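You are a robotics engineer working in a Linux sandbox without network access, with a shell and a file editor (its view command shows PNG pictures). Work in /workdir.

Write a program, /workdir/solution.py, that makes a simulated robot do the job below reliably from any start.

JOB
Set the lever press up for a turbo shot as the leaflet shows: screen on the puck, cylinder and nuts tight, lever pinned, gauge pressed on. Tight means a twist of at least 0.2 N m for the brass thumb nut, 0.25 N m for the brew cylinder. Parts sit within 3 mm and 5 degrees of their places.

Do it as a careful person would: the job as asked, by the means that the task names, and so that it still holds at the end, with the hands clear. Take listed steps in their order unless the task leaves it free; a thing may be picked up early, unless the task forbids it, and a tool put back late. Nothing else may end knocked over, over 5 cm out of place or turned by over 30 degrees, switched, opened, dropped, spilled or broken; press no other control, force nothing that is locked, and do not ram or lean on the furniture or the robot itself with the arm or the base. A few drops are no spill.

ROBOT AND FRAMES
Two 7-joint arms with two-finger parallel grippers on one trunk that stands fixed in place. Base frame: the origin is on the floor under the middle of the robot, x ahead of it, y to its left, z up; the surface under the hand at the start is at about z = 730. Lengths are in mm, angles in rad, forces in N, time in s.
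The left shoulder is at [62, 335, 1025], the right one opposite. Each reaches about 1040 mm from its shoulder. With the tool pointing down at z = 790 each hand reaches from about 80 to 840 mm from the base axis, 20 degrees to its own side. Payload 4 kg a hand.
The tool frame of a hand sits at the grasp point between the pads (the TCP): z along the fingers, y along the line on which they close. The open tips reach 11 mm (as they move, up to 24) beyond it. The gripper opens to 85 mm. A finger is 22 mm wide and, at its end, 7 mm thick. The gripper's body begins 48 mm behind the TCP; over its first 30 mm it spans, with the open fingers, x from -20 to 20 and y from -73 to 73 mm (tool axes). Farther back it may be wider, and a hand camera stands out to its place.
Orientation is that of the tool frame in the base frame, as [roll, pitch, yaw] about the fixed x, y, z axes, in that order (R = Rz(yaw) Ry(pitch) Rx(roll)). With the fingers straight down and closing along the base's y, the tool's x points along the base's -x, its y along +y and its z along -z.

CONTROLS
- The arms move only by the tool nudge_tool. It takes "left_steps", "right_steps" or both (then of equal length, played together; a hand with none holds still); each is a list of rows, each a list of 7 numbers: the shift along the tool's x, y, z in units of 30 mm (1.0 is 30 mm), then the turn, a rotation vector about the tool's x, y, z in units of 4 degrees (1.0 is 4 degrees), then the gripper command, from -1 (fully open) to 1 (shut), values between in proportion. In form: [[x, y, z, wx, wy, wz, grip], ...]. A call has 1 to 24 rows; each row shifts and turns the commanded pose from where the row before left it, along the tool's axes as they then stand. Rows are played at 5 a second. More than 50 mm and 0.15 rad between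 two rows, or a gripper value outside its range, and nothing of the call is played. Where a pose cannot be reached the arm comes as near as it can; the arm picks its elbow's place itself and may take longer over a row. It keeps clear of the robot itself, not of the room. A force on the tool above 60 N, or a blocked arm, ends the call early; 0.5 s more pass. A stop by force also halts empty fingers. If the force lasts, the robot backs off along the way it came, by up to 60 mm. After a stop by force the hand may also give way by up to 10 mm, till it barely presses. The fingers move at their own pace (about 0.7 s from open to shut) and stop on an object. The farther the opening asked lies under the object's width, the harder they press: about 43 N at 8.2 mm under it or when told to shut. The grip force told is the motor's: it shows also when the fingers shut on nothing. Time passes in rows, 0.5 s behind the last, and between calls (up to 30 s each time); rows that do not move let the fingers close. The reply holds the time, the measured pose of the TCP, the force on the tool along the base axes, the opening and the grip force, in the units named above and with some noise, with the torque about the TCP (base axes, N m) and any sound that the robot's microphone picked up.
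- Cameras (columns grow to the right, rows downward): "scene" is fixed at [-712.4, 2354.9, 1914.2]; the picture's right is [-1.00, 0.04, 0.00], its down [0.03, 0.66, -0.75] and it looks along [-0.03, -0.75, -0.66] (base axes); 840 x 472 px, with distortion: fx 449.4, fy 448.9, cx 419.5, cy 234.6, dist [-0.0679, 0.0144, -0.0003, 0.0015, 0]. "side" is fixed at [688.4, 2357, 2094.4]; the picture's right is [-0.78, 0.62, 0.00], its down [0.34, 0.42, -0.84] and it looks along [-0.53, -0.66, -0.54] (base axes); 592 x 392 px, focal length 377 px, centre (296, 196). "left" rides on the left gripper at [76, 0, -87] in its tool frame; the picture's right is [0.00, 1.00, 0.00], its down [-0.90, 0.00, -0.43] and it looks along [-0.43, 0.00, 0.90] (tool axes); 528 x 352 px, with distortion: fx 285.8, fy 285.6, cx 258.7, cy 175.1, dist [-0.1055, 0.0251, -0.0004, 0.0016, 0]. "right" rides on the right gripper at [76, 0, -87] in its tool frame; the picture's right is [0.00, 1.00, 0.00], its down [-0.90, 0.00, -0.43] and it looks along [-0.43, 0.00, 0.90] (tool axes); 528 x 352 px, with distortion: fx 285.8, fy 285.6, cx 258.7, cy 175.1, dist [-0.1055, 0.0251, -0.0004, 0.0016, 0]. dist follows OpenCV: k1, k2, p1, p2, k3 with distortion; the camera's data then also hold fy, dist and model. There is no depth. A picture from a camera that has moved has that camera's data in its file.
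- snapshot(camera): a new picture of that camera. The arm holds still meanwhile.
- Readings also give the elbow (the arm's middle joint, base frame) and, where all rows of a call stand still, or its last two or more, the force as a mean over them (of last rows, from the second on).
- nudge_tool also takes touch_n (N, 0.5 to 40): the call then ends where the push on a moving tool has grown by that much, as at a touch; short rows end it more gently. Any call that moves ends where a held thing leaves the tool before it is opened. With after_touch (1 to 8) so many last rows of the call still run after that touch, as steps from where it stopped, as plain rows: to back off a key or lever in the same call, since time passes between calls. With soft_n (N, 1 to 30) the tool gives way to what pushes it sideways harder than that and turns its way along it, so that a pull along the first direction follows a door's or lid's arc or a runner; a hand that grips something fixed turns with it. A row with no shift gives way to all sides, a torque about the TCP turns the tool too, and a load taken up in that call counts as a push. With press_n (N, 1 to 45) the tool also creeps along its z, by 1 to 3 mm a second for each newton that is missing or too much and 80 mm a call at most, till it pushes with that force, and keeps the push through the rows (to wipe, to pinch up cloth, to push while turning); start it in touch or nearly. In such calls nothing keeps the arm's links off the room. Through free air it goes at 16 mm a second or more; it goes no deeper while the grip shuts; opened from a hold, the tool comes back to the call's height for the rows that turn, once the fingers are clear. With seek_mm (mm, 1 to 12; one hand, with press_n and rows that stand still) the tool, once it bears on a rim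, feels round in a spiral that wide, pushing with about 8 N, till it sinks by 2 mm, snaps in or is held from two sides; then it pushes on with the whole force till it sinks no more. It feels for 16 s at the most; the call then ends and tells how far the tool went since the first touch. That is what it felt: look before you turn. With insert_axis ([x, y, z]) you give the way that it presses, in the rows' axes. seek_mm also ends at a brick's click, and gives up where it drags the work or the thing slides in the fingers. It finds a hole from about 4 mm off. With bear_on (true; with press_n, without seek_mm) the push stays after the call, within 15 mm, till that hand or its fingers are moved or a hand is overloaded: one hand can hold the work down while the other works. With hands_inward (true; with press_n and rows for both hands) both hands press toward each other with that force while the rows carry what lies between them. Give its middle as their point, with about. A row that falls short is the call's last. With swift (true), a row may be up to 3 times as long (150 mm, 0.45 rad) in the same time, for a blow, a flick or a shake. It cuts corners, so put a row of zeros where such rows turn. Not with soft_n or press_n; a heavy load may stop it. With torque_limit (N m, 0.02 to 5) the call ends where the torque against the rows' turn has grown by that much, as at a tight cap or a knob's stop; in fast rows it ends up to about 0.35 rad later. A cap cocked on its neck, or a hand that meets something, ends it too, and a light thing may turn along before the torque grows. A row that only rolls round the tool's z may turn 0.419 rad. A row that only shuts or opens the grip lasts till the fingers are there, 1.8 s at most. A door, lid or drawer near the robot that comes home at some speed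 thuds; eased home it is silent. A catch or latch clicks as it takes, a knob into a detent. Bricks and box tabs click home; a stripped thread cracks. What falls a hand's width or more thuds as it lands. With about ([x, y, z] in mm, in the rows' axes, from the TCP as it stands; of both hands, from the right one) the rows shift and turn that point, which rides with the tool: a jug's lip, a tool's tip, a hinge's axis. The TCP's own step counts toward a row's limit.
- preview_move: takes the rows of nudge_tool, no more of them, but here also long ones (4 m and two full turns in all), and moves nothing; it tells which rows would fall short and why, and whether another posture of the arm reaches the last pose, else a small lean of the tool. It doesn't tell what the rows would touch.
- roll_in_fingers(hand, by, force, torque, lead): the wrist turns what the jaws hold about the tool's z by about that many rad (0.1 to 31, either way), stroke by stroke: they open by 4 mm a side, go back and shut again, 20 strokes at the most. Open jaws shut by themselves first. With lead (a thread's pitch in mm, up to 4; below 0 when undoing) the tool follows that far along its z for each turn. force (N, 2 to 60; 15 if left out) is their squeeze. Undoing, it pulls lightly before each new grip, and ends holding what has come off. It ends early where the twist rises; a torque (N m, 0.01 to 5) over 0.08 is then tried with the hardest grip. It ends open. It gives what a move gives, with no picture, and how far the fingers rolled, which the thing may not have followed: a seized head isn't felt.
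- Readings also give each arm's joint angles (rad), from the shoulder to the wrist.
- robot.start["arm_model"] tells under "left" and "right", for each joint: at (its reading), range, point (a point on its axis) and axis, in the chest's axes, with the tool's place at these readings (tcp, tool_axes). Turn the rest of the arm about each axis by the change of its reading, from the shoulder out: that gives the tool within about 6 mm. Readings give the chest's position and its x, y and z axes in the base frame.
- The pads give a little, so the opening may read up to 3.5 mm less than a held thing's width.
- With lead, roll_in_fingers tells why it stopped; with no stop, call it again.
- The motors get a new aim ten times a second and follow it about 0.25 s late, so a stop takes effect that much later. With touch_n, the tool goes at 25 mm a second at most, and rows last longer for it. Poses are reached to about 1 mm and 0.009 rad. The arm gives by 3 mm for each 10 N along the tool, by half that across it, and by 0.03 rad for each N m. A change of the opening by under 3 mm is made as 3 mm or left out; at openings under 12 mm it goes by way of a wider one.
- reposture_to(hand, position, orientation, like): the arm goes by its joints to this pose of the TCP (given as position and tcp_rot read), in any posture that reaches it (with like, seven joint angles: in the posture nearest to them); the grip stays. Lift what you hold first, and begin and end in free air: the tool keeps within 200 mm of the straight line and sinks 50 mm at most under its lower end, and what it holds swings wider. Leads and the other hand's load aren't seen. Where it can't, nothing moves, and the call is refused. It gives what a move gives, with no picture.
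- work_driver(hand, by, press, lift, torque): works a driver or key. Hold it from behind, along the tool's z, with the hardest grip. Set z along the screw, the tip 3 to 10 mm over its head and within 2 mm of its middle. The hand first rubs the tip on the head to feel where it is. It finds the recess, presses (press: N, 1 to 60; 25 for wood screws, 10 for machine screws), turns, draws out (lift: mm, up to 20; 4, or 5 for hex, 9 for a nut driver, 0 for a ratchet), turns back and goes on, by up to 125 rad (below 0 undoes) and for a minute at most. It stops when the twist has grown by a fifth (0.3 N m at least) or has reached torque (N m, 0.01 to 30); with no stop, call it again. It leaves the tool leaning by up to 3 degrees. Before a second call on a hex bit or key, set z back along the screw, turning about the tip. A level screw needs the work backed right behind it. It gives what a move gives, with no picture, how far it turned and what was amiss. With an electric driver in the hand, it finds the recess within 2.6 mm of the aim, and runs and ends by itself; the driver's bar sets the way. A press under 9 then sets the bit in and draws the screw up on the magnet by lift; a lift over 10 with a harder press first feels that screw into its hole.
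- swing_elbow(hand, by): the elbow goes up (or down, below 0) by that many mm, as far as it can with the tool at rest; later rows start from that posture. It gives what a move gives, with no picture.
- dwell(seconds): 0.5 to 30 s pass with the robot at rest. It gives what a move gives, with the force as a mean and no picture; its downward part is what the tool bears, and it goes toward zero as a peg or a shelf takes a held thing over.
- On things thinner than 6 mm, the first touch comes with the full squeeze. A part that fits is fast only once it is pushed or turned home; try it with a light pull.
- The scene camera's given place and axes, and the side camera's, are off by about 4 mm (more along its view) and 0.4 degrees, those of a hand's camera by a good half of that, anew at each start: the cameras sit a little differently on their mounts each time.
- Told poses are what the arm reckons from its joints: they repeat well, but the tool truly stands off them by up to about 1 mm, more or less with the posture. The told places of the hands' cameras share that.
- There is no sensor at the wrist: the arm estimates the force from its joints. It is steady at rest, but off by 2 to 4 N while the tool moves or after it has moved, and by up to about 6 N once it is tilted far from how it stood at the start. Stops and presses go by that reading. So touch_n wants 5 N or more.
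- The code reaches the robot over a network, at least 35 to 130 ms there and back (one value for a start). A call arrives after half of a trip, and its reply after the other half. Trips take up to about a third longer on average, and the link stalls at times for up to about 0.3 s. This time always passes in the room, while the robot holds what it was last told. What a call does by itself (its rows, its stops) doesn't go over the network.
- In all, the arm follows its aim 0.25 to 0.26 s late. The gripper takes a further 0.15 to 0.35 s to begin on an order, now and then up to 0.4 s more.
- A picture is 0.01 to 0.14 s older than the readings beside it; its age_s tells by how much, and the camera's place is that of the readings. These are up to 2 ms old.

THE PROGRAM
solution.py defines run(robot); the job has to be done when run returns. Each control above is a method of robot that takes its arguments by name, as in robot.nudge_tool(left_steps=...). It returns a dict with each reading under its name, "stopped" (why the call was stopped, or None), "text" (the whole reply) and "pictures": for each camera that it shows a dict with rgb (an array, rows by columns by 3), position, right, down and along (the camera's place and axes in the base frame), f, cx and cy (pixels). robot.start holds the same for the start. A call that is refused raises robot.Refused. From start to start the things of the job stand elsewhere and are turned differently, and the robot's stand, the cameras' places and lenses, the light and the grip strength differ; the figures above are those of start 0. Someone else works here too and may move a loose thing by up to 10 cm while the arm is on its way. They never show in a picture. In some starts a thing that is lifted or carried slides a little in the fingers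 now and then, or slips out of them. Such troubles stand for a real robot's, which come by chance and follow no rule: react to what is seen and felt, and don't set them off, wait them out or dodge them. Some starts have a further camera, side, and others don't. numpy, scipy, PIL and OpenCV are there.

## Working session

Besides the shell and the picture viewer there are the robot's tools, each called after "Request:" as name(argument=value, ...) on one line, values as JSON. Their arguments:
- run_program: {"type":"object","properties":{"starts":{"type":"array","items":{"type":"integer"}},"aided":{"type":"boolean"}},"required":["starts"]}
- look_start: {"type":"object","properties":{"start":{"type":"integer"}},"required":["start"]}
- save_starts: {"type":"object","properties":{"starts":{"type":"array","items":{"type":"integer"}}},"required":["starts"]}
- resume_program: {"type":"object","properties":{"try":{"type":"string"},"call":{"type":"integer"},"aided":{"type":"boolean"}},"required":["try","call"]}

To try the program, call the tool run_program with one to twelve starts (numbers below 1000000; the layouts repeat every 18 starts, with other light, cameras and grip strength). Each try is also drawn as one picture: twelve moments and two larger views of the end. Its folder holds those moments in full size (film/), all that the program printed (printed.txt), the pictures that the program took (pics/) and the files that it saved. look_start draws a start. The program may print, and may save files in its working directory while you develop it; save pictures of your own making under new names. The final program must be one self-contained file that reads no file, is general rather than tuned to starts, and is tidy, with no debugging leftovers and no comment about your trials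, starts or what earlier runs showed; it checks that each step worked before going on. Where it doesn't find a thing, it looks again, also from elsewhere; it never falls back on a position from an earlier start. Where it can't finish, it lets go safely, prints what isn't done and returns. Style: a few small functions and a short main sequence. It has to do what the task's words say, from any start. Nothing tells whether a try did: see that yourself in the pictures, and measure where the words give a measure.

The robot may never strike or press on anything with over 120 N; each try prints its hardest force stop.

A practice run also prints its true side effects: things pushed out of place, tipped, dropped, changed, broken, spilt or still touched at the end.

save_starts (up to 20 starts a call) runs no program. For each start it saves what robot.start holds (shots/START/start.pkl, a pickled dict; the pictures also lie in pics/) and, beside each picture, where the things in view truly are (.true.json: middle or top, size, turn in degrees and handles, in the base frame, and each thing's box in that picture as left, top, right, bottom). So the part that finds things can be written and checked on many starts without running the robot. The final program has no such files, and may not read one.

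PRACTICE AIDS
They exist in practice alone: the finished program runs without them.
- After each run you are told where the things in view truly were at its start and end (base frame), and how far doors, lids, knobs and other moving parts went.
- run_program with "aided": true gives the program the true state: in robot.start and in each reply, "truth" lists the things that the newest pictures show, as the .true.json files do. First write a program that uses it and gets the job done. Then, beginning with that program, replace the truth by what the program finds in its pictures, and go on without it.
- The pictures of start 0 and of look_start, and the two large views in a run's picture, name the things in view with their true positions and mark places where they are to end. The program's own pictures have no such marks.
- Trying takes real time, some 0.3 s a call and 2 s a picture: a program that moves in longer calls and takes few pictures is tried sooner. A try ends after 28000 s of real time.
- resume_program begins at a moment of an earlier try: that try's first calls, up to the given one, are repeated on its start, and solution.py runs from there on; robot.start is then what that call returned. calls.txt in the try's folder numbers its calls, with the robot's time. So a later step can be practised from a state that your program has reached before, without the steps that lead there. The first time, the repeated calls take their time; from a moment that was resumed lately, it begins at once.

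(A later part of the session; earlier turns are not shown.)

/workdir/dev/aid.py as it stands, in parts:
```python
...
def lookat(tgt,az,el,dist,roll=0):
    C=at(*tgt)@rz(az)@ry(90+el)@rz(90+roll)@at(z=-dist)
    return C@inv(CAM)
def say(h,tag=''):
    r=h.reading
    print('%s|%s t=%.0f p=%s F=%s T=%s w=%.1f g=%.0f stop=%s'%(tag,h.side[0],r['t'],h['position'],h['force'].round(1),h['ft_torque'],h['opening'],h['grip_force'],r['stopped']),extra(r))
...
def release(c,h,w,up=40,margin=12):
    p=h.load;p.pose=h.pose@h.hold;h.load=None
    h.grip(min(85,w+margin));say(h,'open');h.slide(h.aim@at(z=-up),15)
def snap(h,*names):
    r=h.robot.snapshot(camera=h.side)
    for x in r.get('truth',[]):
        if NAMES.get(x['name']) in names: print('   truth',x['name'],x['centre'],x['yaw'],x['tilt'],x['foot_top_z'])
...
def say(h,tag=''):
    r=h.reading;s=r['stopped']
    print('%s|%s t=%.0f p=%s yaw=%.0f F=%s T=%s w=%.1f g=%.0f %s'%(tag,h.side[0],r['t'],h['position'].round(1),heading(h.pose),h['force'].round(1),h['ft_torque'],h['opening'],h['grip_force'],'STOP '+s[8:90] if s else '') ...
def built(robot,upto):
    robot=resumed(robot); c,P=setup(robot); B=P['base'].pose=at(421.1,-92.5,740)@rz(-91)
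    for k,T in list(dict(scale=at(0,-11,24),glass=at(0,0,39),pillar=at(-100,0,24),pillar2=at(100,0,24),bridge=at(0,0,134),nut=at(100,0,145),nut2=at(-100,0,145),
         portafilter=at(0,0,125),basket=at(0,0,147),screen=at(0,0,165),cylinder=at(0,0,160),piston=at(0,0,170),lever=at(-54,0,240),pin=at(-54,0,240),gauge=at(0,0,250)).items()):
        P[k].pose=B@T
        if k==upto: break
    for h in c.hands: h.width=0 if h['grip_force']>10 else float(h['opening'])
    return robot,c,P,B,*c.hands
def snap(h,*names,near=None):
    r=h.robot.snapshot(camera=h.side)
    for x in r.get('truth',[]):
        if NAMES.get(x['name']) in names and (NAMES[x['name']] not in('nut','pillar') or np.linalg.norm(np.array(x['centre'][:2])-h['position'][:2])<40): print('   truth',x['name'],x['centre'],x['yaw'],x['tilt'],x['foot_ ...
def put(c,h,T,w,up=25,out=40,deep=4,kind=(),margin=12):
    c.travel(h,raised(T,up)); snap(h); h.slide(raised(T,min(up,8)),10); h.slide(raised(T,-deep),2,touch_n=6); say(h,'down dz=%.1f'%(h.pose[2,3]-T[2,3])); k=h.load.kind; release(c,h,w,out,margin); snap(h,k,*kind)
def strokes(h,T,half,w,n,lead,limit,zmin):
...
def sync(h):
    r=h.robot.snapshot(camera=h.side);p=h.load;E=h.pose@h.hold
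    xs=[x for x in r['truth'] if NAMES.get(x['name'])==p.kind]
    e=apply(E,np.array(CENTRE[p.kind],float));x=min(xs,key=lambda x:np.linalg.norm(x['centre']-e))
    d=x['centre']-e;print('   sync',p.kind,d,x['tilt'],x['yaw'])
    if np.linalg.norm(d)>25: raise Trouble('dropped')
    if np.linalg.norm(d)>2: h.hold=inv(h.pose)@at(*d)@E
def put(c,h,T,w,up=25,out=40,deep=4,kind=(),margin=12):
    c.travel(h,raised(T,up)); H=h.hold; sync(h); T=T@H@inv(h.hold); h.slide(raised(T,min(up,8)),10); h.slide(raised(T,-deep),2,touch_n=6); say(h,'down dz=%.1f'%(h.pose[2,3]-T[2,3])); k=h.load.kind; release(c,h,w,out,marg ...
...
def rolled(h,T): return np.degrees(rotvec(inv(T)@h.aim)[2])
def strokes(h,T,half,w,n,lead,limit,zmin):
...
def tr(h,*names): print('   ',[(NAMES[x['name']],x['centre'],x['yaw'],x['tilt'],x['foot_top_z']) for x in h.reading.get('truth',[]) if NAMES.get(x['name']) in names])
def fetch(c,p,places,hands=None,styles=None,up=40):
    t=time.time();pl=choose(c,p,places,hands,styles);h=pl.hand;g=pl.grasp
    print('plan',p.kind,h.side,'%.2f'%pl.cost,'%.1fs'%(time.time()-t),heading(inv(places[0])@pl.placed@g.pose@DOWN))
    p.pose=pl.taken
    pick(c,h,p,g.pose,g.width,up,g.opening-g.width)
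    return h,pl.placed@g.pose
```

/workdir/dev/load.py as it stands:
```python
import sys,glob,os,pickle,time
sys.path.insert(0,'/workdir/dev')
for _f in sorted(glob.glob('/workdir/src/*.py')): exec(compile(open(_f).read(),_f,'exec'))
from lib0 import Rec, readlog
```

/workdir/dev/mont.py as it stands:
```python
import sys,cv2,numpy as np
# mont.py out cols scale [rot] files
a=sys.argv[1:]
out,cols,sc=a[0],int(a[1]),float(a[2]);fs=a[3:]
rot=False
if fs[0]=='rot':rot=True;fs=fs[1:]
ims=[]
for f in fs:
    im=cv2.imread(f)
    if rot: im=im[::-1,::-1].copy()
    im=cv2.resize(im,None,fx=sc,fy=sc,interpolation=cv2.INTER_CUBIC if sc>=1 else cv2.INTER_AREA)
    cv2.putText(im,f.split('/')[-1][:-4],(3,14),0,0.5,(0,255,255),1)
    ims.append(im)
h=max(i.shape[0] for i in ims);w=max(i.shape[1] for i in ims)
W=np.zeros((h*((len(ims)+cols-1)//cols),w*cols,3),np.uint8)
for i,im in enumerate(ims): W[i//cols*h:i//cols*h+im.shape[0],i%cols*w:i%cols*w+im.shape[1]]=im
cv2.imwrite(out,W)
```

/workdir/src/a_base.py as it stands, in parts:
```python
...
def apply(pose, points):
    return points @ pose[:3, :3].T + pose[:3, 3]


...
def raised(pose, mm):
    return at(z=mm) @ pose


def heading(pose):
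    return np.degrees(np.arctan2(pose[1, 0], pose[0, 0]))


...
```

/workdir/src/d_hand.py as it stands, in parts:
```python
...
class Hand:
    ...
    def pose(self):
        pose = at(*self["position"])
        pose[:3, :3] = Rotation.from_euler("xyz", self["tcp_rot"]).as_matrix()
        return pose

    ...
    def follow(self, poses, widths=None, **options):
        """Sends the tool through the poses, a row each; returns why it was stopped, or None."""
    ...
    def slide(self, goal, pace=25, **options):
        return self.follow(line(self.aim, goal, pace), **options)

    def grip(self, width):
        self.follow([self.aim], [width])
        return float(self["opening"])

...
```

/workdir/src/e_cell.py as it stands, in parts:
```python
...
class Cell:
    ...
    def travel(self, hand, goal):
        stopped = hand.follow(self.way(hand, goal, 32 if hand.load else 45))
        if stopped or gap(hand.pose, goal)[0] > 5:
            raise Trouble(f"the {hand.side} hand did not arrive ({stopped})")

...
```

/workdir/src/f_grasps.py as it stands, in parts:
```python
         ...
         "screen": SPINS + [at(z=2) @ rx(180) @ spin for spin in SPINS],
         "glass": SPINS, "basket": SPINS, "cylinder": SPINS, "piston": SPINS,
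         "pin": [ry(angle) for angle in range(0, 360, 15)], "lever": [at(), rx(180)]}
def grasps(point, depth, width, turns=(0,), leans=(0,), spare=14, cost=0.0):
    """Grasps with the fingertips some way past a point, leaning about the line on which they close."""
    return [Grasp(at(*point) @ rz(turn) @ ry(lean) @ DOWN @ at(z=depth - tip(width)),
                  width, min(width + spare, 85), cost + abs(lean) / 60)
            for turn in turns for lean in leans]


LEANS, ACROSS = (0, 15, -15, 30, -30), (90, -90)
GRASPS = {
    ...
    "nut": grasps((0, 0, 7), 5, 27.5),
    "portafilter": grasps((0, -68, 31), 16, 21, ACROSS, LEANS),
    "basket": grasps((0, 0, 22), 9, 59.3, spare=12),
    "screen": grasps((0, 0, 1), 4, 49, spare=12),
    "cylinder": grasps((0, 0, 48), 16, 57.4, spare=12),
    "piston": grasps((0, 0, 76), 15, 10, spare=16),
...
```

```bash
cd /workdir; python3 - <<'E'
s=open('src/f_grasps.py').read()
s=s.replace('grasps((0, 0, 22), 9, 59.3, spare=12)','grasps((0, 0, 22), 9, 59.3, leans=SLIGHT, spare=12)')
s=s.replace('grasps((0, 0, 1), 4, 49, spare=12)','grasps((0, 0, 1), 4, 49, leans=SLIGHT, spare=12)')
s=s.replace('grasps((0, 0, 48), 16, 57.4, spare=12)','grasps((0, 0, 48), 16, 57.4, leans=SLIGHT, spare=12)')
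s=s.replace('LEANS, ACROSS = (0, 15, -15, 30, -30), (90, -90)','LEANS, SLIGHT, ACROSS = (0, 15, -15, 30, -30), (0, 8, -8, 16, -16), (90, -90)')
open('src/f_grasps.py','w').write(s)
E
cat > solution.py <<'E'
import sys; sys.path.insert(0,'/workdir/dev')
from aid import *
def run(robot):
    robot,c,P,B,L,R=built(robot,'portafilter')
    zp=123; P['portafilter'].pose=B@at(0,0,zp)
    h,T=fetch(c,P['basket'],[B@at(0,0,zp+44-12)],[R]);put(c,h,T,59.4,up=25,deep=8,margin=8)
    P['basket'].pose=B@at(0,0,zp+22)
    h,T=fetch(c,P['screen'],[B@at(0,0,zp+44+7)],[R]);snap(h,'screen');put(c,h,T,49,up=25,deep=8,margin=8,kind=['basket'])
    P['screen'].pose=B@at(0,0,zp+40)
    h,T=fetch(c,P['cylinder'],[B@at(0,0,zp+36)@rz(a) for a in (0,-30,30)],[R],up=50)
    T=raised(T,10);c.travel(h,raised(T,15));sync(h);h.slide(raised(T,3),5)
    h.follow([h.aim]*3,press_n=6,seek_mm=3); say(h,'seek'); snap(h,'cylinder')
    T[:3,3]=h.pose[:3,3]
    strokes(h,T,32,58,3,2,.3,8); snap(h,'cylinder','portafilter')
E
tail -3 runs/018_start71/calls.txt
```

```text
79 138.2 s nudge_tool
80 139.4 s nudge_tool
81 139.4 s snapshot
```

Request:
resume_program(try="018_start71", call=81, aided=true)

```text
start 71: the program ran to its end; ended at 225 s after 45 calls; force stops 0; side effects: lp cylinder is still touched; picture: runs/019_start71/film.png
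truly, at the start (base frame, mm): press base middle [413.0, -92.0, 822.0], turned -91.0 degrees; slim scale middle [276.0, -29.0, 747.0], turned -30.0 degrees; shot glass middle [335.0, 234.0, 771.0], turned -43.0 degrees; walnut pillar middle [524.0, 281.0, 795.0], turned -91.0 degrees; walnut pillar middle [523.0, 219.0, 795.0], turned -91.0 degrees; red press bridge middle [432.0, 188.0, 805.0], turned -91.0 degrees; press portafilter middle [335.0, -265.0, 762.0], turned -91.0 degrees; tamped basket middle [290.0, -359.0, 752.0], turned -91.0 degrees; small puck screen middle [288.0, -451.0, 753.0], turned -91.0 degrees; press piston middle [388.0, -459.0, 783.0], turned -91.0 degrees; press lever middle [518.0, -308.0, 759.0], turned -91.0 degrees; hinge pin middle [226.0, 126.0, 738.0], turned -179.0 degrees; brass thumb nut middle [338.0, 114.0, 747.0], turned -30.0 degrees; brass thumb nut middle [557.0, -7.0, 747.0], turned -170.0 degrees; brew cylinder middle [390.0, -363.0, 768.0], turned -91.0 degrees; pressure gauge middle [324.0, -522.0, 742.0], turned -157.0 degrees
truly, at the end (base frame, mm): press base middle [413.0, -92.0, 822.0], turned -91.0 degrees; slim scale middle [410.0, -93.0, 775.0], turned -91.0 degrees; shot glass middle [418.0, -89.0, 814.0], turned -44.0 degrees; walnut pillar middle [423.0, 8.0, 819.0], turned -91.0 degrees; walnut pillar middle [418.0, -192.0, 819.0], turned -91.0 degrees; red press bridge middle [420.0, -91.0, 931.0], turned -91.0 degrees; press portafilter middle [366.0, -90.0, 886.0], turned -91.0 degrees; tamped basket middle [420.0, -91.0, 898.0], turned -30.0 degrees; small puck screen middle [419.0, -91.0, 905.0], turned 0.0 degrees; press piston middle [388.0, -459.0, 783.0], turned -91.0 degrees; press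 lever middle [518.0, -308.0, 759.0], turned -91.0 degrees; hinge pin middle [226.0, 126.0, 738.0], turned -179.0 degrees; brass thumb nut middle [338.0, 114.0, 747.0], turned -30.0 degrees; brass thumb nut middle [557.0, -7.0, 747.0], turned -170.0 degrees; brew cylinder middle [420.0, -91.0, 931.0], turned 150.0 degrees; pressure gauge middle [324.0, -522.0, 742.0], turned -157.0 degrees
-0.5  0.8] T=[0.06 0.07 0.07] w=59.2 g=39  
lifted|r t=148 p=[ 291.5 -358.9  822.2] yaw=-1 F=[-0.2  0.1 -0.9] T=[ 0.11  0.14 -0.08] w=59.2 g=40  
   sync basket [0.01 0.18 0.4 ] 0 -32.0
down dz=0.9|r t=155 p=[422.7 -90.8 927.7] yaw=59 F=[0.9 0.  1.3] T=[-0.01  0.19 -0.06] w=59.2 g=40 STOP in row 7 (right hand): the force on the tool changed by as much as was asked; the  
open|r t=156 p=[422.7 -90.8 927.7] yaw=59 F=[1.2 0.3 0.7] T=[-0.02  0.17 -0.04] w=68.0 g=0  
   truth tamped basket [421.0, -92.0, 898.0] -31.0 0 [886.0, 910.0]
plan screen right 0.91 0.3s -30.000000000000025
grip screen|r t=166 p=[ 289.8 -452.1  769.8] yaw=-31 F=[ 1.  -0.8  2.3] T=[ 0.12 -0.01 -0.01] w=48.3 g=36  
lifted|r t=168 p=[ 290.6 -452.4  819.4] yaw=-31 F=[ 0.3  0.3 -0.3] T=[ 0.02  0.02 -0.09] w=48.3 g=36  
   truth small puck screen [289.0, -451.0, 803.0] -91.0 0 [801.0, 804.0]
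   sync screen [ 0.09 -0.34 -0.53] 0 -1.0
down dz=0.4|r t=175 p=[423.2 -90.7 932.2] yaw=59 F=[-1.3 -0.7  1.3] T=[ 0.08 -0.09  0.02] w=48.3 g=36 STOP in row 7 (right hand): the force on the tool changed by as much as was asked; the  
open|r t=176 p=[423.2 -90.7 932.2] yaw=59 F=[-1.3 -0.4  0.5] T=[ 0.08 -0.1   0.03] w=57.1 g=0  
   truth tamped basket [421.0, -92.0, 898.0] -31.0 0 [886.0, 910.0]
   truth small puck screen [421.0, -93.0, 905.0] 0.0 0 [904.0, 906.0]
plan cylinder right 0.12 0.1s -14.999999999999993
grip cylinder|r t=185 p=[ 390.  -362.8  791.1] yaw=-1 F=[0.6 0.1 1. ] T=[0.1  0.11 0.  ] w=57.1 g=40  
lifted|r t=187 p=[ 389.6 -362.6  852. ] yaw=-1 F=[ 1.1  0.8 -1.1] T=[-0.06  0.16 -0.18] w=57.1 g=40  
   sync cylinder [-0.29  1.    0.22] 0 -16.0
seek|r t=209 p=[419.6 -90.7 955.8] yaw=73 F=[ 1.5 -2.5  1.1] T=[-0.17  0.2  -0.1 ] w=57.1 g=39  the right tool went since the first touch: [-1.9, 2.0, 0.0]
   truth brew cylinder [420.0, -90.0, 933.0] -17.0 1 [904.0, 961.0]
turn0 0.0|r t=214 p=[419.6 -90.1 954.8] yaw=43 F=[ 1.7 -0.5  2.4] T=[ 0.17  0.1  -0.07] w=57.5 g=40  
[([413.0, -92.0, 822.0], -91.0), ([419.0, -91.0, 932.0], -82.0)]
turn1 0.4|r t=219 p=[419.2 -90.7 954.2] yaw=42 F=[ 0.5 -1.6  1.7] T=[ 0.13 -0.02 -0.08] w=58.1 g=39  
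[([413.0, -92.0, 822.0], -91.0), ([419.0, -91.0, 931.0], -146.0)]
turn2 0.7|r t=225 p=[419.9 -90.6 953.9] yaw=42 F=[-0.7  0.  -1.2] T=[ 0.02 -0.29 -0.07] w=57.1 g=40  
[([413.0, -92.0, 822.0], -91.0), ([420.0, -91.0, 931.0], 150.0)]
   truth press portafilter [366.0, -90.0, 886.0] -91.0 0 [864.0, 908.0]
   truth brew cylinder [420.0, -91.0, 931.0] 150.0 0 [903.0, 959.0]
```

```bash
cd /workdir; head -12 runs/019_start71/printed.txt | cut -c1-200; ls runs/019_start71/pics; tail -2 runs/019_start71/calls.txt; python3 dev/mont.py v/a.png 3 1 $(ls runs/019_start71/pics/*right.png | tail -9)
```

```text
plan basket right 0.62 0.1s -30.000000000000025
grip basket|r t=147 p=[ 291.4 -359.3  771.9] yaw=-1 F=[ 0.2 -0.5  0.8] T=[0.06 0.07 0.07] w=59.2 g=39  
lifted|r t=148 p=[ 291.5 -358.9  822.2] yaw=-1 F=[-0.2  0.1 -0.9] T=[ 0.11  0.14 -0.08] w=59.2 g=40  
   sync basket [0.01 0.18 0.4 ] 0 -32.0
down dz=0.9|r t=155 p=[422.7 -90.8 927.7] yaw=59 F=[0.9 0.  1.3] T=[-0.01  0.19 -0.06] w=59.2 g=40 STOP in row 7 (right hand): the force on the tool changed by as much as was asked; the  
open|r t=156 p=[422.7 -90.8 927.7] yaw=59 F=[1.2 0.3 0.7] T=[-0.02  0.17 -0.04] w=68.0 g=0  
   truth tamped basket [421.0, -92.0, 898.0] -31.0 0 [886.0, 910.0]
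plan screen right 0.91 0.3s -30.000000000000025
grip screen|r t=166 p=[ 289.8 -452.1  769.8] yaw=-31 F=[ 1.  -0.8  2.3] T=[ 0.12 -0.01 -0.01] w=48.3 g=36  
lifted|r t=168 p=[ 290.6 -452.4  819.4] yaw=-31 F=[ 0.3  0.3 -0.3] T=[ 0.02  0.02 -0.09] w=48.3 g=36  
   truth small puck screen [289.0, -451.0, 803.0] -91.0 0 [801.0, 804.0]
   sync screen [ 0.09 -0.34 -0.53] 0 -1.0
105_right.json
105_right.png
109_scene.json
109_scene.png
115_right.json
115_right.png
120_right.json
120_right.png
124_scene.json
124_scene.png
128_right.json
128_right.png
131_right.json
131_right.png
136_right.json
136_right.png
140_scene.json
140_scene.png
145_right.json
145_right.png
150_right.json
150_right.png
158_right.json
158_right.png
125 224.9 s nudge_tool
126 224.9 s snapshot
```

View /workdir/v/a.png

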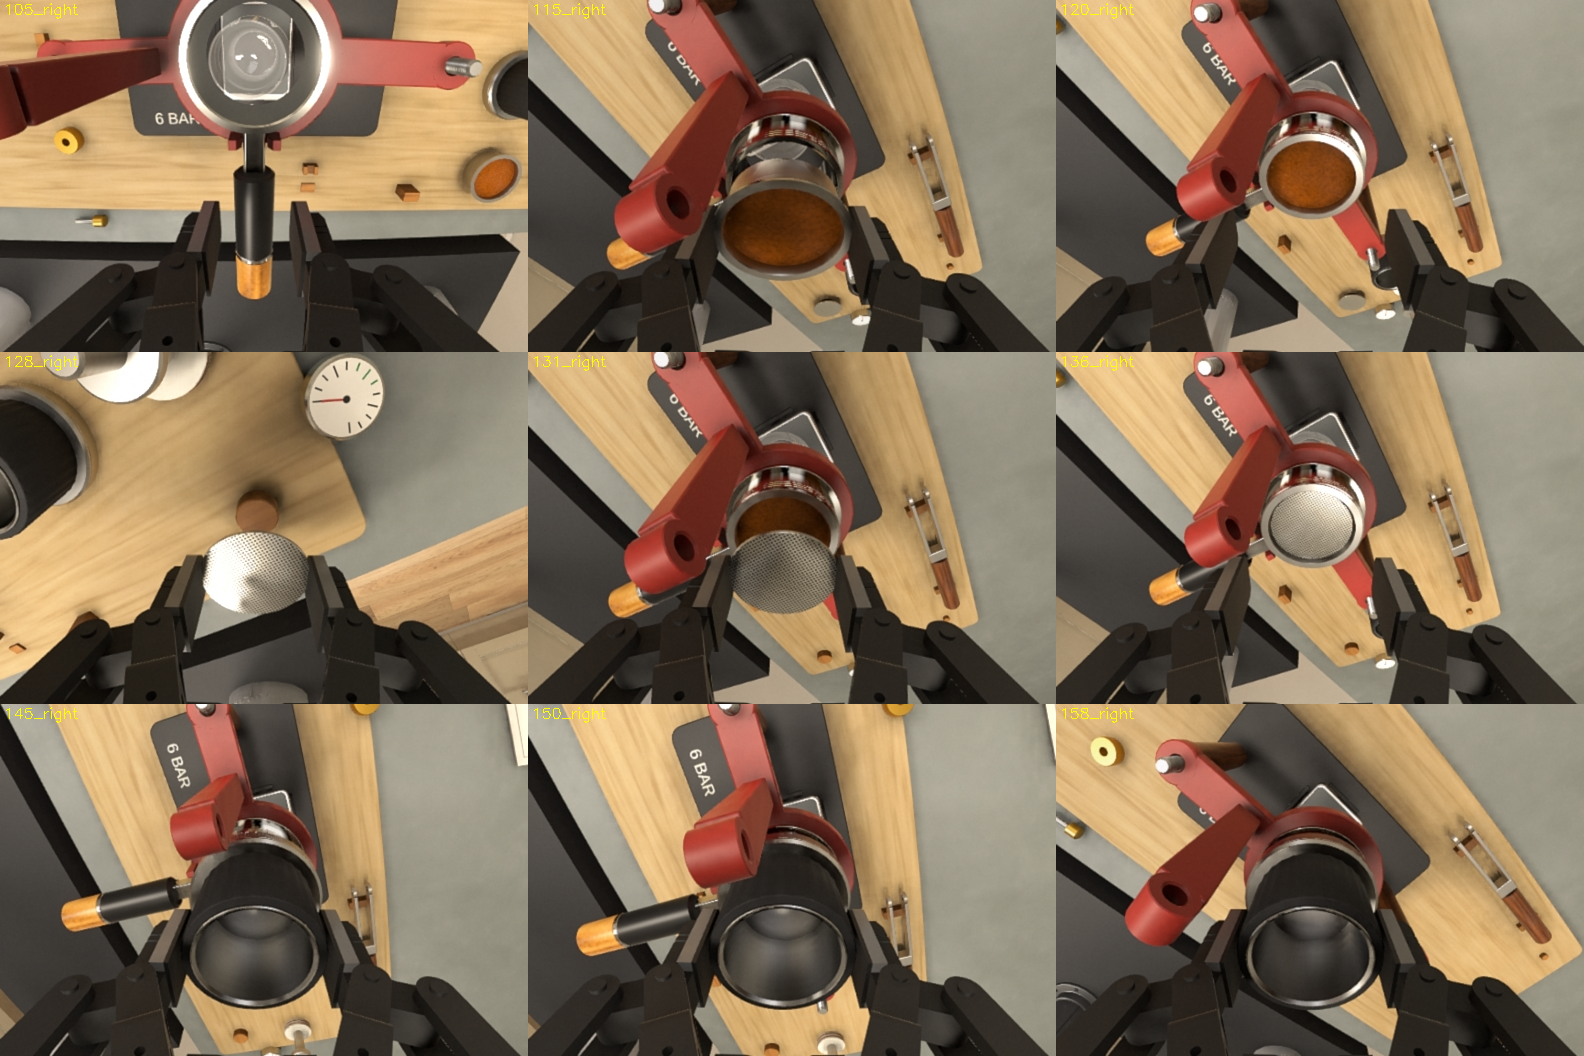

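```bash
cd /workdir; cat > solution.py <<'E'
import sys; sys.path.insert(0,'/workdir/dev')
from aid import *
def run(robot):
    robot,c,P,B,L,R=built(robot,'cylinder');h=R
    B=at(0,1.5)@B
    T=B@rz(-90)@DOWN; T[:3,3]=h.pose[:3,3]; print(heading(T),heading(h.pose))
    if abs(rolled(h,T))>90: T=T@rz(180)
    z=0;half=36;w=58
    for i in range(14):
        cur=rolled(h,T); k=int(abs(-half-cur)/23.5)+1
        a=h.aim;ps=[a@at(z=-.05*j) for j in (1,2,3)]+[a@rz((-half-cur)*(j+1)/k) for j in range(k)];ps+=[ps[-1]@at(z=-.05*j) for j in (2,1,0)]
        h.follow(ps,[w+8]*(k+3)+[0]*3)
        k=int(2*half/23.5)+1;a=h.aim
        st=h.follow([a]+[a@rz(2*half*(j+1)/k)@at(z=.5*(j+1)/k) for j in range(k)],torque_limit=.4);say(h,'turn%d'%i);tr(h,'cylinder','portafilter')
        if st: break
    snap(h,'cylinder','portafilter')
    for i in range(4):
        h.follow([h.aim@rz(3)]*3);say(h,'more');tr(h,'cylinder','portafilter','base')
    h.grip(68);say(h);h.slide(raised(h.aim,40));snap(h,'cylinder','portafilter')
E
```

```text
(no output)
```

Request:
resume_program(try="019_start71", call=126, aided=true)

```text
start 71: the program ran to its end; ended at 238 s after 10 calls; force stops 0; side effects: none; picture: runs/020_start71/film.png
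truly, at the start (base frame, mm): press base middle [413.0, -92.0, 822.0], turned -91.0 degrees; slim scale middle [276.0, -29.0, 747.0], turned -30.0 degrees; shot glass middle [335.0, 234.0, 771.0], turned -43.0 degrees; walnut pillar middle [524.0, 281.0, 795.0], turned -91.0 degrees; walnut pillar middle [523.0, 219.0, 795.0], turned -91.0 degrees; red press bridge middle [432.0, 188.0, 805.0], turned -91.0 degrees; press portafilter middle [335.0, -265.0, 762.0], turned -91.0 degrees; tamped basket middle [290.0, -359.0, 752.0], turned -91.0 degrees; small puck screen middle [288.0, -451.0, 753.0], turned -91.0 degrees; press piston middle [388.0, -459.0, 783.0], turned -91.0 degrees; press lever middle [518.0, -308.0, 759.0], turned -91.0 degrees; hinge pin middle [226.0, 126.0, 738.0], turned -179.0 degrees; brass thumb nut middle [338.0, 114.0, 747.0], turned -30.0 degrees; brass thumb nut middle [557.0, -7.0, 747.0], turned -170.0 degrees; brew cylinder middle [390.0, -363.0, 768.0], turned -91.0 degrees; pressure gauge middle [324.0, -522.0, 742.0], turned -157.0 degrees
truly, at the end (base frame, mm): press base middle [413.0, -92.0, 822.0], turned -91.0 degrees; slim scale middle [410.0, -93.0, 775.0], turned -91.0 degrees; shot glass middle [418.0, -89.0, 814.0], turned -44.0 degrees; walnut pillar middle [422.0, 8.0, 819.0], turned -91.0 degrees; walnut pillar middle [418.0, -192.0, 819.0], turned -92.0 degrees; red press bridge middle [420.0, -92.0, 931.0], turned -91.0 degrees; press portafilter middle [366.0, -91.0, 886.0], turned -91.0 degrees; press piston middle [388.0, -459.0, 783.0], turned -91.0 degrees; press lever middle [518.0, -308.0, 759.0], turned -91.0 degrees; hinge pin middle [226.0, 126.0, 738.0], turned -179.0 degrees; brass thumb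 nut middle [338.0, 114.0, 747.0], turned -30.0 degrees; brass thumb nut middle [557.0, -7.0, 747.0], turned -170.0 degrees; brew cylinder middle [420.0, -92.0, 930.0], turned 101.0 degrees; pressure gauge middle [324.0, -522.0, 742.0], turned -157.0 degrees; press parts board middle [401.0, -92.0, 746.0], turned -91.0 degrees; red towel middle [345.0, 500.0, 749.0], its own corners [[366.0, 522.0, 731.0], [409.0, 400.0, 732.0], [368.0, 393.0, 731.0], [245.0, 560.0, 731.0]], 32% lying open
-0.9999999999999944 42.11239794211551
turn0|r t=231 p=[420.1 -91.4 958.5] yaw=1 F=[-3.8 -0.8 -3.6] T=[ 0.14  0.2  -0.06] w=57.1 g=37 STOP in row 5 (right hand): the torque grew by the amount asked; the commanded pose is  
    [('portafilter', [368.0, -92.0, 895.0], -90.0, 4, [866.0, 923.0]), ('cylinder', [425.0, -91.0, 934.0], 109.0, 4, [903.0, 965.0])]
   truth press portafilter [368.0, -92.0, 895.0] -90.0 4 [866.0, 923.0]
   truth brew cylinder [425.0, -91.0, 934.0] 109.0 4 [903.0, 965.0]
more|r t=232 p=[419.6 -91.2 959. ] yaw=-1 F=[-5.2 -1.5 -1.8] T=[-0.11  0.01  0.16] w=57.1 g=38  
    [('base', [413.0, -92.0, 822.0], -91.0, 0, [740.0, 903.0]), ('portafilter', [368.0, -91.0, 895.0], -90.0, 4, [867.0, 923.0]), ('cylinder', [425.0, -91.0, 935.0], 107.0, 4, [904.0, 966.0])]
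more|r t=233 p=[418.9 -90.6 959.9] yaw=-4 F=[-6.2 -0.7 -0.6] T=[-0.17 -0.08  0.35] w=57.1 g=37  
    [('base', [413.0, -92.0, 822.0], -91.0, 0, [740.0, 903.0]), ('portafilter', [368.0, -91.0, 895.0], -90.0, 4, [868.0, 923.0]), ('cylinder', [424.0, -91.0, 936.0], 104.0, 4, [905.0, 966.0])]
more|r t=234 p=[418.  -90.3 960.1] yaw=-6 F=[-7.7 -0.1  0.3] T=[-0.23 -0.36  0.76] w=57.1 g=38  
    [('base', [413.0, -92.0, 822.0], -91.0, 0, [740.0, 903.0]), ('portafilter', [368.0, -91.0, 896.0], -91.0, 3, [869.0, 923.0]), ('cylinder', [424.0, -91.0, 937.0], 102.0, 3, [907.0, 967.0])]
more|r t=236 p=[418.5 -90.4 961.5] yaw=-8 F=[-8.3 -0.6  1.7] T=[-0.42 -0.7   0.92] w=57.1 g=37  
    [('base', [413.0, -92.0, 822.0], -91.0, 0, [740.0, 904.0]), ('portafilter', [368.0, -91.0, 896.0], -91.0, 3, [870.0, 922.0]), ('cylinder', [424.0, -91.0, 938.0], 100.0, 3, [908.0, 967.0])]
|r t=237 p=[419.1 -92.1 960.8] yaw=-10 F=[-8.1 -3.6  3. ] T=[ 0.13 -0.17  0.3 ] w=67.7 g=0  
   truth press portafilter [366.0, -91.0, 886.0] -91.0 0 [864.0, 908.0]
   truth brew cylinder [420.0, -92.0, 930.0] 101.0 0 [902.0, 958.0]
```

```bash
cd /workdir; cat runs/020_start71/printed.txt | cut -c1-260
```

```text
-0.9999999999999944 42.11239794211551
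turn0|r t=231 p=[420.1 -91.4 958.5] yaw=1 F=[-3.8 -0.8 -3.6] T=[ 0.14  0.2  -0.06] w=57.1 g=37 STOP in row 5 (right hand): the torque grew by the amount asked; the commanded pose is  
    [('portafilter', [368.0, -92.0, 895.0], -90.0, 4, [866.0, 923.0]), ('cylinder', [425.0, -91.0, 934.0], 109.0, 4, [903.0, 965.0])]
   truth press portafilter [368.0, -92.0, 895.0] -90.0 4 [866.0, 923.0]
   truth brew cylinder [425.0, -91.0, 934.0] 109.0 4 [903.0, 965.0]
more|r t=232 p=[419.6 -91.2 959. ] yaw=-1 F=[-5.2 -1.5 -1.8] T=[-0.11  0.01  0.16] w=57.1 g=38  
    [('base', [413.0, -92.0, 822.0], -91.0, 0, [740.0, 903.0]), ('portafilter', [368.0, -91.0, 895.0], -90.0, 4, [867.0, 923.0]), ('cylinder', [425.0, -91.0, 935.0], 107.0, 4, [904.0, 966.0])]
more|r t=233 p=[418.9 -90.6 959.9] yaw=-4 F=[-6.2 -0.7 -0.6] T=[-0.17 -0.08  0.35] w=57.1 g=37  
    [('base', [413.0, -92.0, 822.0], -91.0, 0, [740.0, 903.0]), ('portafilter', [368.0, -91.0, 895.0], -90.0, 4, [868.0, 923.0]), ('cylinder', [424.0, -91.0, 936.0], 104.0, 4, [905.0, 966.0])]
more|r t=234 p=[418.  -90.3 960.1] yaw=-6 F=[-7.7 -0.1  0.3] T=[-0.23 -0.36  0.76] w=57.1 g=38  
    [('base', [413.0, -92.0, 822.0], -91.0, 0, [740.0, 903.0]), ('portafilter', [368.0, -91.0, 896.0], -91.0, 3, [869.0, 923.0]), ('cylinder', [424.0, -91.0, 937.0], 102.0, 3, [907.0, 967.0])]
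more|r t=236 p=[418.5 -90.4 961.5] yaw=-8 F=[-8.3 -0.6  1.7] T=[-0.42 -0.7   0.92] w=57.1 g=37  
    [('base', [413.0, -92.0, 822.0], -91.0, 0, [740.0, 904.0]), ('portafilter', [368.0, -91.0, 896.0], -91.0, 3, [870.0, 922.0]), ('cylinder', [424.0, -91.0, 938.0], 100.0, 3, [908.0, 967.0])]
|r t=237 p=[419.1 -92.1 960.8] yaw=-10 F=[-8.1 -3.6  3. ] T=[ 0.13 -0.17  0.3 ] w=67.7 g=0  
   truth press portafilter [366.0, -91.0, 886.0] -91.0 0 [864.0, 908.0]
   truth brew cylinder [420.0, -92.0, 930.0] 101.0 0 [902.0, 958.0]
```

```bash
cd /workdir; sed -i 's/T=B@rz(-90)@DOWN;/T=B@DOWN;/; s/half=36/half=38/' solution.py
```

```text
(no output)
```

Request:
resume_program(try="019_start71", call=126, aided=true)

```text
start 71: the program ran to its end; ended at 250 s after 14 calls; force stops 0; side effects: none; picture: runs/021_start71/film.png
truly, at the start (base frame, mm): press base middle [413.0, -92.0, 822.0], turned -91.0 degrees; slim scale middle [276.0, -29.0, 747.0], turned -30.0 degrees; shot glass middle [335.0, 234.0, 771.0], turned -43.0 degrees; walnut pillar middle [524.0, 281.0, 795.0], turned -91.0 degrees; walnut pillar middle [523.0, 219.0, 795.0], turned -91.0 degrees; red press bridge middle [432.0, 188.0, 805.0], turned -91.0 degrees; press portafilter middle [335.0, -265.0, 762.0], turned -91.0 degrees; tamped basket middle [290.0, -359.0, 752.0], turned -91.0 degrees; small puck screen middle [288.0, -451.0, 753.0], turned -91.0 degrees; press piston middle [388.0, -459.0, 783.0], turned -91.0 degrees; press lever middle [518.0, -308.0, 759.0], turned -91.0 degrees; hinge pin middle [226.0, 126.0, 738.0], turned -179.0 degrees; brass thumb nut middle [338.0, 114.0, 747.0], turned -30.0 degrees; brass thumb nut middle [557.0, -7.0, 747.0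], turned -170.0 degrees; brew cylinder middle [390.0, -363.0, 768.0], turned -91.0 degrees; pressure gauge middle [324.0, -522.0, 742.0], turned -157.0 degrees
truly, at the end (base frame, mm): press base middle [413.0, -92.0, 822.0], turned -91.0 degrees; slim scale middle [410.0, -93.0, 775.0], turned -91.0 degrees; walnut pillar middle [423.0, 8.0, 819.0], turned -92.0 degrees; walnut pillar middle [418.0, -192.0, 819.0], turned -91.0 degrees; red press bridge middle [421.0, -92.0, 931.0], turned -91.0 degrees; press portafilter middle [366.0, -89.0, 886.0], turned -94.0 degrees; press piston middle [388.0, -459.0, 783.0], turned -91.0 degrees; press lever middle [518.0, -308.0, 759.0], turned -91.0 degrees; hinge pin middle [226.0, 126.0, 738.0], turned -179.0 degrees; brass thumb nut middle [338.0, 114.0, 747.0], turned -30.0 degrees; brass thumb nut middle [557.0, -7.0, 747.0], turned -170.0 degrees; brew cylinder middle [420.0, -93.0, 929.0], turned -28.0 degrees; pressure gauge middle [324.0, -522.0, 742.0], turned -157.0 degrees; press parts board middle [401.0, -92.0, 746.0], turned -91.0 degrees; red towel middle [345.0, 500.0, 749.0], its own corners [[366.0, 522.0, 731.0], [409.0, 400.0, 732.0], [368.0, 393.0, 731.0], [245.0, 560.0, 731.0]], 32% lying open; press leaflet middle [769.0, 113.0, 863.0], turned -76.0 degrees
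89.00000000000001 42.1123979421155
turn0|r t=232 p=[419.9 -90.7 955. ] yaw=51 F=[ 0.5 -0.9  3.1] T=[-0.07 -0.21 -0.1 ] w=57.5 g=40  
    [('portafilter', [366.0, -90.0, 886.0], -91.0, 0, [864.0, 908.0]), ('cylinder', [420.0, -91.0, 930.0], 74.0, 0, [902.0, 958.0])]
turn1|r t=238 p=[419.4 -90.  953.4] yaw=51 F=[ 1.8 -1.8  1.1] T=[ 0.19  0.08 -0.13] w=57.1 g=39  
    [('portafilter', [365.0, -90.0, 886.0], -91.0, 0, [863.0, 908.0]), ('cylinder', [419.0, -91.0, 929.0], -3.0, 0, [901.0, 957.0])]
turn2|r t=243 p=[420.  -89.  953.1] yaw=94 F=[0.4 2.  0.8] T=[-0.04  0.07 -0.81] w=58.1 g=40 STOP in row 4 (right hand): the torque grew by the amount asked; the commanded pose is  
    [('portafilter', [367.0, -93.0, 886.0], -88.0, 0, [863.0, 908.0]), ('cylinder', [420.0, -91.0, 929.0], -22.0, 0, [900.0, 957.0])]
   truth press portafilter [367.0, -93.0, 886.0] -88.0 0 [863.0, 908.0]
   truth brew cylinder [420.0, -91.0, 929.0] -22.0 0 [900.0, 957.0]
more|r t=244 p=[419.9 -90.1 953. ] yaw=93 F=[0.6 0.3 0.5] T=[ 0.01  0.07 -0.09] w=58.1 g=40  
    [('base', [413.0, -92.0, 822.0], -91.0, 0, [740.0, 903.0]), ('portafilter', [366.0, -93.0, 886.0], -90.0, 1, [863.0, 908.0]), ('cylinder', [420.0, -92.0, 929.0], -23.0, 1, [900.0, 957.0])]
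more|r t=245 p=[419.9 -90.3 952.9] yaw=90 F=[-0.3 -1.2  0.7] T=[-0.05  0.07 -0.05] w=58.1 g=39  
    [('base', [413.0, -92.0, 822.0], -91.0, 0, [740.0, 903.0]), ('portafilter', [366.0, -90.0, 886.0], -93.0, 0, [863.0, 908.0]), ('cylinder', [420.0, -92.0, 929.0], -26.0, 0, [900.0, 957.0])]
more|r t=246 p=[420.1 -90.6 953. ] yaw=88 F=[ 0.7 -2.   0.8] T=[0.01 0.05 0.44] w=58.1 g=39  
    [('base', [413.0, -92.0, 822.0], -91.0, 0, [740.0, 903.0]), ('portafilter', [366.0, -89.0, 886.0], -94.0, 0, [863.0, 908.0]), ('cylinder', [420.0, -93.0, 929.0], -28.0, 0, [900.0, 957.0])]
more|r t=248 p=[420.4 -89.2 953.1] yaw=84 F=[0.8 1.2 1.3] T=[0.12 0.01 0.28] w=57.5 g=39  
    [('base', [413.0, -92.0, 822.0], -91.0, 0, [740.0, 903.0]), ('portafilter', [366.0, -89.0, 886.0], -94.0, 0, [863.0, 908.0]), ('cylinder', [420.0, -93.0, 929.0], -28.0, 0, [900.0, 957.0])]
|r t=249 p=[420.  -90.2 953.2] yaw=84 F=[-0.1 -0.8  1.3] T=[ 0.04  0.17 -0.09] w=68.3 g=0  
   truth press portafilter [366.0, -89.0, 886.0] -94.0 0 [864.0, 908.0]
   truth brew cylinder [420.0, -93.0, 929.0] -28.0 0 [901.0, 957.0]
```

```bash
cd /workdir; tail -1 runs/021_start71/calls.txt; cat > solution.py <<'E'
import sys; sys.path.insert(0,'/workdir/dev')
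from aid import *
def run(robot):
    robot,c,P,B,L,R=built(robot,'cylinder')
    B=at(-.7,.3)@B
    h,T=fetch(c,P['piston'],[B@at(0,0,z) for z in (174,220)],None,up=50);snap(h,'piston')
    T0=T;T=raised(T,43);c.travel(h,raised(T,15));sync(h);h.slide(raised(T,3),5)
    h.slide(raised(T0,-8),2,touch_n=6);say(h,'touch');snap(h,'piston')
    for f in (6,12,20,30):
        h.follow([h.aim]*8,press_n=f);say(h,'press%d'%f);snap(h,'piston','cylinder')
    release(c,h,10,40,16);snap(h,'piston','cylinder')
E
```

```text
140 249.7 s snapshot
```

Request:
resume_program(try="021_start71", call=140, aided=true)

```text
start 71: the program ran to its end; ended at 284 s after 24 calls; force stops 0; side effects: none; picture: runs/022_start71/film.png
truly, at the start (base frame, mm): press base middle [413.0, -92.0, 822.0], turned -91.0 degrees; slim scale middle [276.0, -29.0, 747.0], turned -30.0 degrees; shot glass middle [335.0, 234.0, 771.0], turned -43.0 degrees; walnut pillar middle [524.0, 281.0, 795.0], turned -91.0 degrees; walnut pillar middle [523.0, 219.0, 795.0], turned -91.0 degrees; red press bridge middle [432.0, 188.0, 805.0], turned -91.0 degrees; press portafilter middle [335.0, -265.0, 762.0], turned -91.0 degrees; tamped basket middle [290.0, -359.0, 752.0], turned -91.0 degrees; small puck screen middle [288.0, -451.0, 753.0], turned -91.0 degrees; press piston middle [388.0, -459.0, 783.0], turned -91.0 degrees; press lever middle [518.0, -308.0, 759.0], turned -91.0 degrees; hinge pin middle [226.0, 126.0, 738.0], turned -179.0 degrees; brass thumb nut middle [338.0, 114.0, 747.0], turned -30.0 degrees; brass thumb nut middle [557.0, -7.0, 747.0], turned -170.0 degrees; brew cylinder middle [390.0, -363.0, 768.0], turned -91.0 degrees; pressure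 gauge middle [324.0, -522.0, 742.0], turned -157.0 degrees
truly, at the end (base frame, mm): press base middle [413.0, -92.0, 822.0], turned -91.0 degrees; slim scale middle [410.0, -93.0, 775.0], turned -91.0 degrees; walnut pillar middle [423.0, 8.0, 819.0], turned -91.0 degrees; walnut pillar middle [419.0, -192.0, 819.0], turned -91.0 degrees; red press bridge middle [421.0, -92.0, 931.0], turned -91.0 degrees; press portafilter middle [367.0, -89.0, 886.0], turned -94.0 degrees; press piston middle [421.0, -92.0, 956.0], turned -46.0 degrees; press lever middle [518.0, -308.0, 759.0], turned -91.0 degrees; hinge pin middle [226.0, 126.0, 738.0], turned -179.0 degrees; brass thumb nut middle [338.0, 114.0, 747.0], turned -30.0 degrees; brew cylinder middle [420.0, -93.0, 929.0], turned -28.0 degrees; pressure gauge middle [324.0, -522.0, 742.0], turned -157.0 degrees; press parts board middle [401.0, -92.0, 746.0], turned -91.0 degrees; red towel middle [345.0, 500.0, 749.0], its own corners [[366.0, 522.0, 731.0], [409.0, 400.0, 732.0], [368.0, 393.0, 731.0], [245.0, 560.0, 731.0]], 32% lying open; cream tray middle [610.0, 520.0, 745.0], turned 0.0 degrees; press leaflet middle [769.0, 113.0, 863.0], turned -76.0 degrees
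plan piston right 0.03 0.0s -59.99999999999999
grip piston|r t=258 p=[ 387.5 -459.   825.7] yaw=-16 F=[-0.3 -0.5  1.5] T=[ 0.21  0.01 -0.04] w=10.9 g=40  
lifted|r t=260 p=[ 388.2 -459.3  886.2] yaw=-16 F=[ 0.6 -0.1 -0.1] T=[ 0.    0.15 -0.15] w=10.9 g=40  
   truth press piston [389.0, -460.0, 843.0] -92.0 0 [800.0, 887.0]
   sync piston [ 0.64  0.15 -0.9 ] 0 -46.0
touch|r t=272 p=[420.1 -92.7 998.3] yaw=29 F=[-0.5 -0.8  2.1] T=[ 0.18 -0.1   0.02] w=10.9 g=40 STOP in row 4 (right hand): the force on the tool changed by as much as was asked; the  
   truth press piston [420.0, -92.0, 956.0] -46.0 0 [913.0, 999.0]
press6|r t=274 p=[420.2 -92.6 998.3] yaw=29 F=[-0.6 -0.9  4.4] T=[ 0.18 -0.1   0.02] w=10.9 g=40  
   truth press piston [420.0, -92.0, 956.0] -46.0 0 [913.0, 999.0]
   truth brew cylinder [420.0, -93.0, 929.0] -28.0 0 [901.0, 957.0]
press12|r t=276 p=[420.5 -92.5 998.3] yaw=29 F=[-1.2 -1.9  9.9] T=[ 0.22 -0.03  0.05] w=10.9 g=40  
   truth press piston [421.0, -92.0, 956.0] -46.0 0 [913.0, 999.0]
   truth brew cylinder [421.0, -93.0, 929.0] -28.0 0 [901.0, 957.0]
press20|r t=279 p=[420.9 -92.3 998.3] yaw=29 F=[-2.1 -2.2 19.4] T=[0.14 0.   0.01] w=10.9 g=40  
   truth press piston [421.0, -92.0, 956.0] -46.0 0 [913.0, 999.0]
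   truth brew cylinder [421.0, -93.0, 929.0] -28.0 0 [900.0, 957.0]
press30|r t=281 p=[421.5 -91.9 996.9] yaw=29 F=[-3.2 -4.6 29.6] T=[ 0.22 -0.06 -0.03] w=10.9 g=40  
   truth press piston [422.0, -92.0, 956.0] -46.0 0 [912.0, 999.0]
   truth brew cylinder [421.0, -92.0, 929.0] -28.0 0 [900.0, 957.0]
open|r t=283 p=[421.9 -92.1 996.9] yaw=29 F=[-0.6  0.3  1. ] T=[ 0.01 -0.13  0.  ] w=25.5 g=0  
   truth press piston [421.0, -92.0, 956.0] -46.0 0 [913.0, 999.0]
   truth brew cylinder [420.0, -93.0, 929.0] -28.0 0 [901.0, 957.0]
```

```bash
cd /workdir
tail -1 runs/022_start71/calls.txt; cat > solution.py <<'E'
import sys; sys.path.insert(0,'/workdir/dev')
from aid import *
def run(robot):
    robot,c,P,B,L,R=built(robot,'piston')
    B=at(-.5,.3)@B;P['piston'].pose=B@at(0,0,173)
    h,T=fetch(c,P['lever'],[B@at(-54,0,z) for z in (240,270)],[R],up=50);snap(h,'lever')
    c.travel(h,raised(T,35));sync(h);h.slide(raised(T,22),5);snap(h,'lever')
    h.slide(raised(T,-4),2,touch_n=6);say(h,'touch dz %.1f'%(h.pose[2,3]-T[2,3]));snap(h,'lever','piston')
    for tgt,az,el,d in (((-30,0,240),10,10,170),((-30,0,240),-20,35,170),((-50,0,240),-60,35,170)):
        try:
            c.travel(L,lookat(apply(B,np.array(tgt)),az,el,d));snap(L,'lever')
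        except Trouble as e: print(e)
    h.grip(30);say(h,'open');snap(L,'lever');robot.dwell(seconds=1);snap(L,'lever');snap(R,'lever')
E
```

```text
164 283.9 s snapshot
```

Request:
resume_program(try="022_start71", call=164, aided=true)

```text
start 71: the program ran to its end; ended at 305 s after 18 calls; force stops 0; side effects: none; picture: runs/023_start71/film.png
truly, at the start (base frame, mm): press base middle [413.0, -92.0, 822.0], turned -91.0 degrees; slim scale middle [276.0, -29.0, 747.0], turned -30.0 degrees; shot glass middle [335.0, 234.0, 771.0], turned -43.0 degrees; walnut pillar middle [524.0, 281.0, 795.0], turned -91.0 degrees; walnut pillar middle [523.0, 219.0, 795.0], turned -91.0 degrees; red press bridge middle [432.0, 188.0, 805.0], turned -91.0 degrees; press portafilter middle [335.0, -265.0, 762.0], turned -91.0 degrees; tamped basket middle [290.0, -359.0, 752.0], turned -91.0 degrees; small puck screen middle [288.0, -451.0, 753.0], turned -91.0 degrees; press piston middle [388.0, -459.0, 783.0], turned -91.0 degrees; press lever middle [518.0, -308.0, 759.0], turned -91.0 degrees; hinge pin middle [226.0, 126.0, 738.0], turned -179.0 degrees; brass thumb nut middle [338.0, 114.0, 747.0], turned -30.0 degrees; brass thumb nut middle [557.0, -7.0, 747.0], turned -170.0 degrees; brew cylinder middle [390.0, -363.0, 768.0], turned -91.0 degrees; pressure gauge middle [324.0, -522.0, 742.0], turned -157.0 degrees
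truly, at the end (base frame, mm): press base middle [413.0, -92.0, 822.0], turned -91.0 degrees; slim scale middle [410.0, -93.0, 775.0], turned -91.0 degrees; walnut pillar middle [423.0, 8.0, 819.0], turned -91.0 degrees; walnut pillar middle [419.0, -192.0, 819.0], turned -91.0 degrees; red press bridge middle [421.0, -92.0, 931.0], turned -91.0 degrees; press portafilter middle [367.0, -89.0, 886.0], turned -94.0 degrees; press piston middle [421.0, -92.0, 956.0], turned -46.0 degrees; press lever middle [511.0, -133.0, 751.0], turned -105.0 degrees; hinge pin middle [226.0, 126.0, 738.0], turned -179.0 degrees; brass thumb nut middle [338.0, 114.0, 747.0], turned -30.0 degrees; brass thumb nut middle [557.0, -7.0, 747.0], turned -170.0 degrees; brew cylinder middle [421.0, -92.0, 929.0], turned -27.0 degrees; pressure gauge middle [324.0, -522.0, 742.0], turned -157.0 degrees; press parts board middle [401.0, -92.0, 746.0], turned -91.0 degrees; red towel middle [345.0, 500.0, 749.0], its own corners [[366.0, 522.0, 731.0], [409.0, 400.0, 732.0], [368.0, 393.0, 731.0], [245.0, 560.0, 731.0]], 32% lying open; cream tray middle [610.0, 520.0, 745.0], turned 0.0 degrees
plan lever right 0.38 0.0s 3.421768773114898e-17
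grip lever|r t=292 p=[ 518.4 -299.8  773.6] yaw=89 F=[ 0.6 -1.   1.8] T=[0.24 0.16 0.13] w=22.4 g=40  
lifted|r t=294 p=[ 518.  -300.3  834.1] yaw=89 F=[ 0.4  0.3 -0.2] T=[ 0.02  0.12 -0.08] w=22.4 g=40  
   truth press lever [518.0, -309.0, 819.0] -91.0 0 [808.0, 831.0]
   sync lever [-0.43 -0.83  0.19] 0 -91.0
   truth press lever [420.0, -136.0, 1002.0] -91.0 0 [991.0, 1013.0]
touch dz -0.7|r t=302 p=[ 421.  -127.9  994.2] yaw=89 F=[-0.3 -0.9  0.7] T=[ 0.01  0.07 -0.03] w=22.4 g=40 STOP in row 13 (right hand): the force on the tool changed by as much as was asked; the 
   truth press piston [421.0, -92.0, 956.0] -46.0 0 [913.0, 999.0]
   truth press lever [421.0, -137.0, 979.0] -91.0 0 [968.0, 991.0]
the left hand has no room at its goal
the left hand has no room at its goal
the left hand has no room at its goal
open|r t=303 p=[ 421.  -127.8  994.1] yaw=89 F=[-0.1 -0.4 -0.1] T=[-0.03  0.07 -0.01] w=29.6 g=0  heard: thud
   truth press lever [516.0, -135.0, 751.0] -103.0 7 [739.0, 763.0]
   truth press lever [511.0, -133.0, 751.0] -105.0 22 [737.0, 765.0]
   truth press lever [511.0, -133.0, 751.0] -105.0 22 [737.0, 765.0]
```

```bash
cd /workdir; cat > solution.py <<'E'
import sys; sys.path.insert(0,'/workdir/dev')
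from aid import *
def run(robot):
    robot,c,P,B,L,R=built(robot,'piston')
    B=at(-.5,.3)@B;P['piston'].pose=B@at(0,0,173)
    H=B@at(-54,0,240)
    l,Tp=fetch(c,P['pin'],[H@at(0,y,0) for y in (-4,-40)],[L],up=50);snap(l,'pin')
    c.travel(l,at(0,150,60)@Tp)
    h,T=fetch(c,P['lever'],[H,raised(H,30)],[R],grasps((90,0,0),9,22,(0,),(-30,))+grasps((90,0,0),9,22,(180,),(30,)) if 0 else [g for g in GRASPS['lever'] if g.pose[0,2]<-.4],up=50);snap(h,'lever')
    c.travel(h,raised(T,35));sync(h);h.slide(raised(T,22),5);snap(h,'lever')
    h.slide(raised(T,-4),2,touch_n=6);say(h,'touch dz %.1f'%(h.pose[2,3]-T[2,3]));snap(h,'lever','piston')
    P['lever'].pose=H
    for tgt,az,el,d in (((-40,0,240),0,20,190),((-40,0,240),-25,35,190),((-50,0,240),-60,35,190),((-50,0,240),-10,50,190)):
        try:
            c.travel(L,lookat(apply(B,np.array(tgt)),az,el,d));snap(L,'lever','pin')
        except Trouble as e: print(e)
    y=B[:3,1]
    c.travel(L,at(*(-y*40))@Tp);sync(L);L.slide(at(*(-y*31))@Tp,4);snap(L,'pin');say(L)
E
```

```text
(no output)
```

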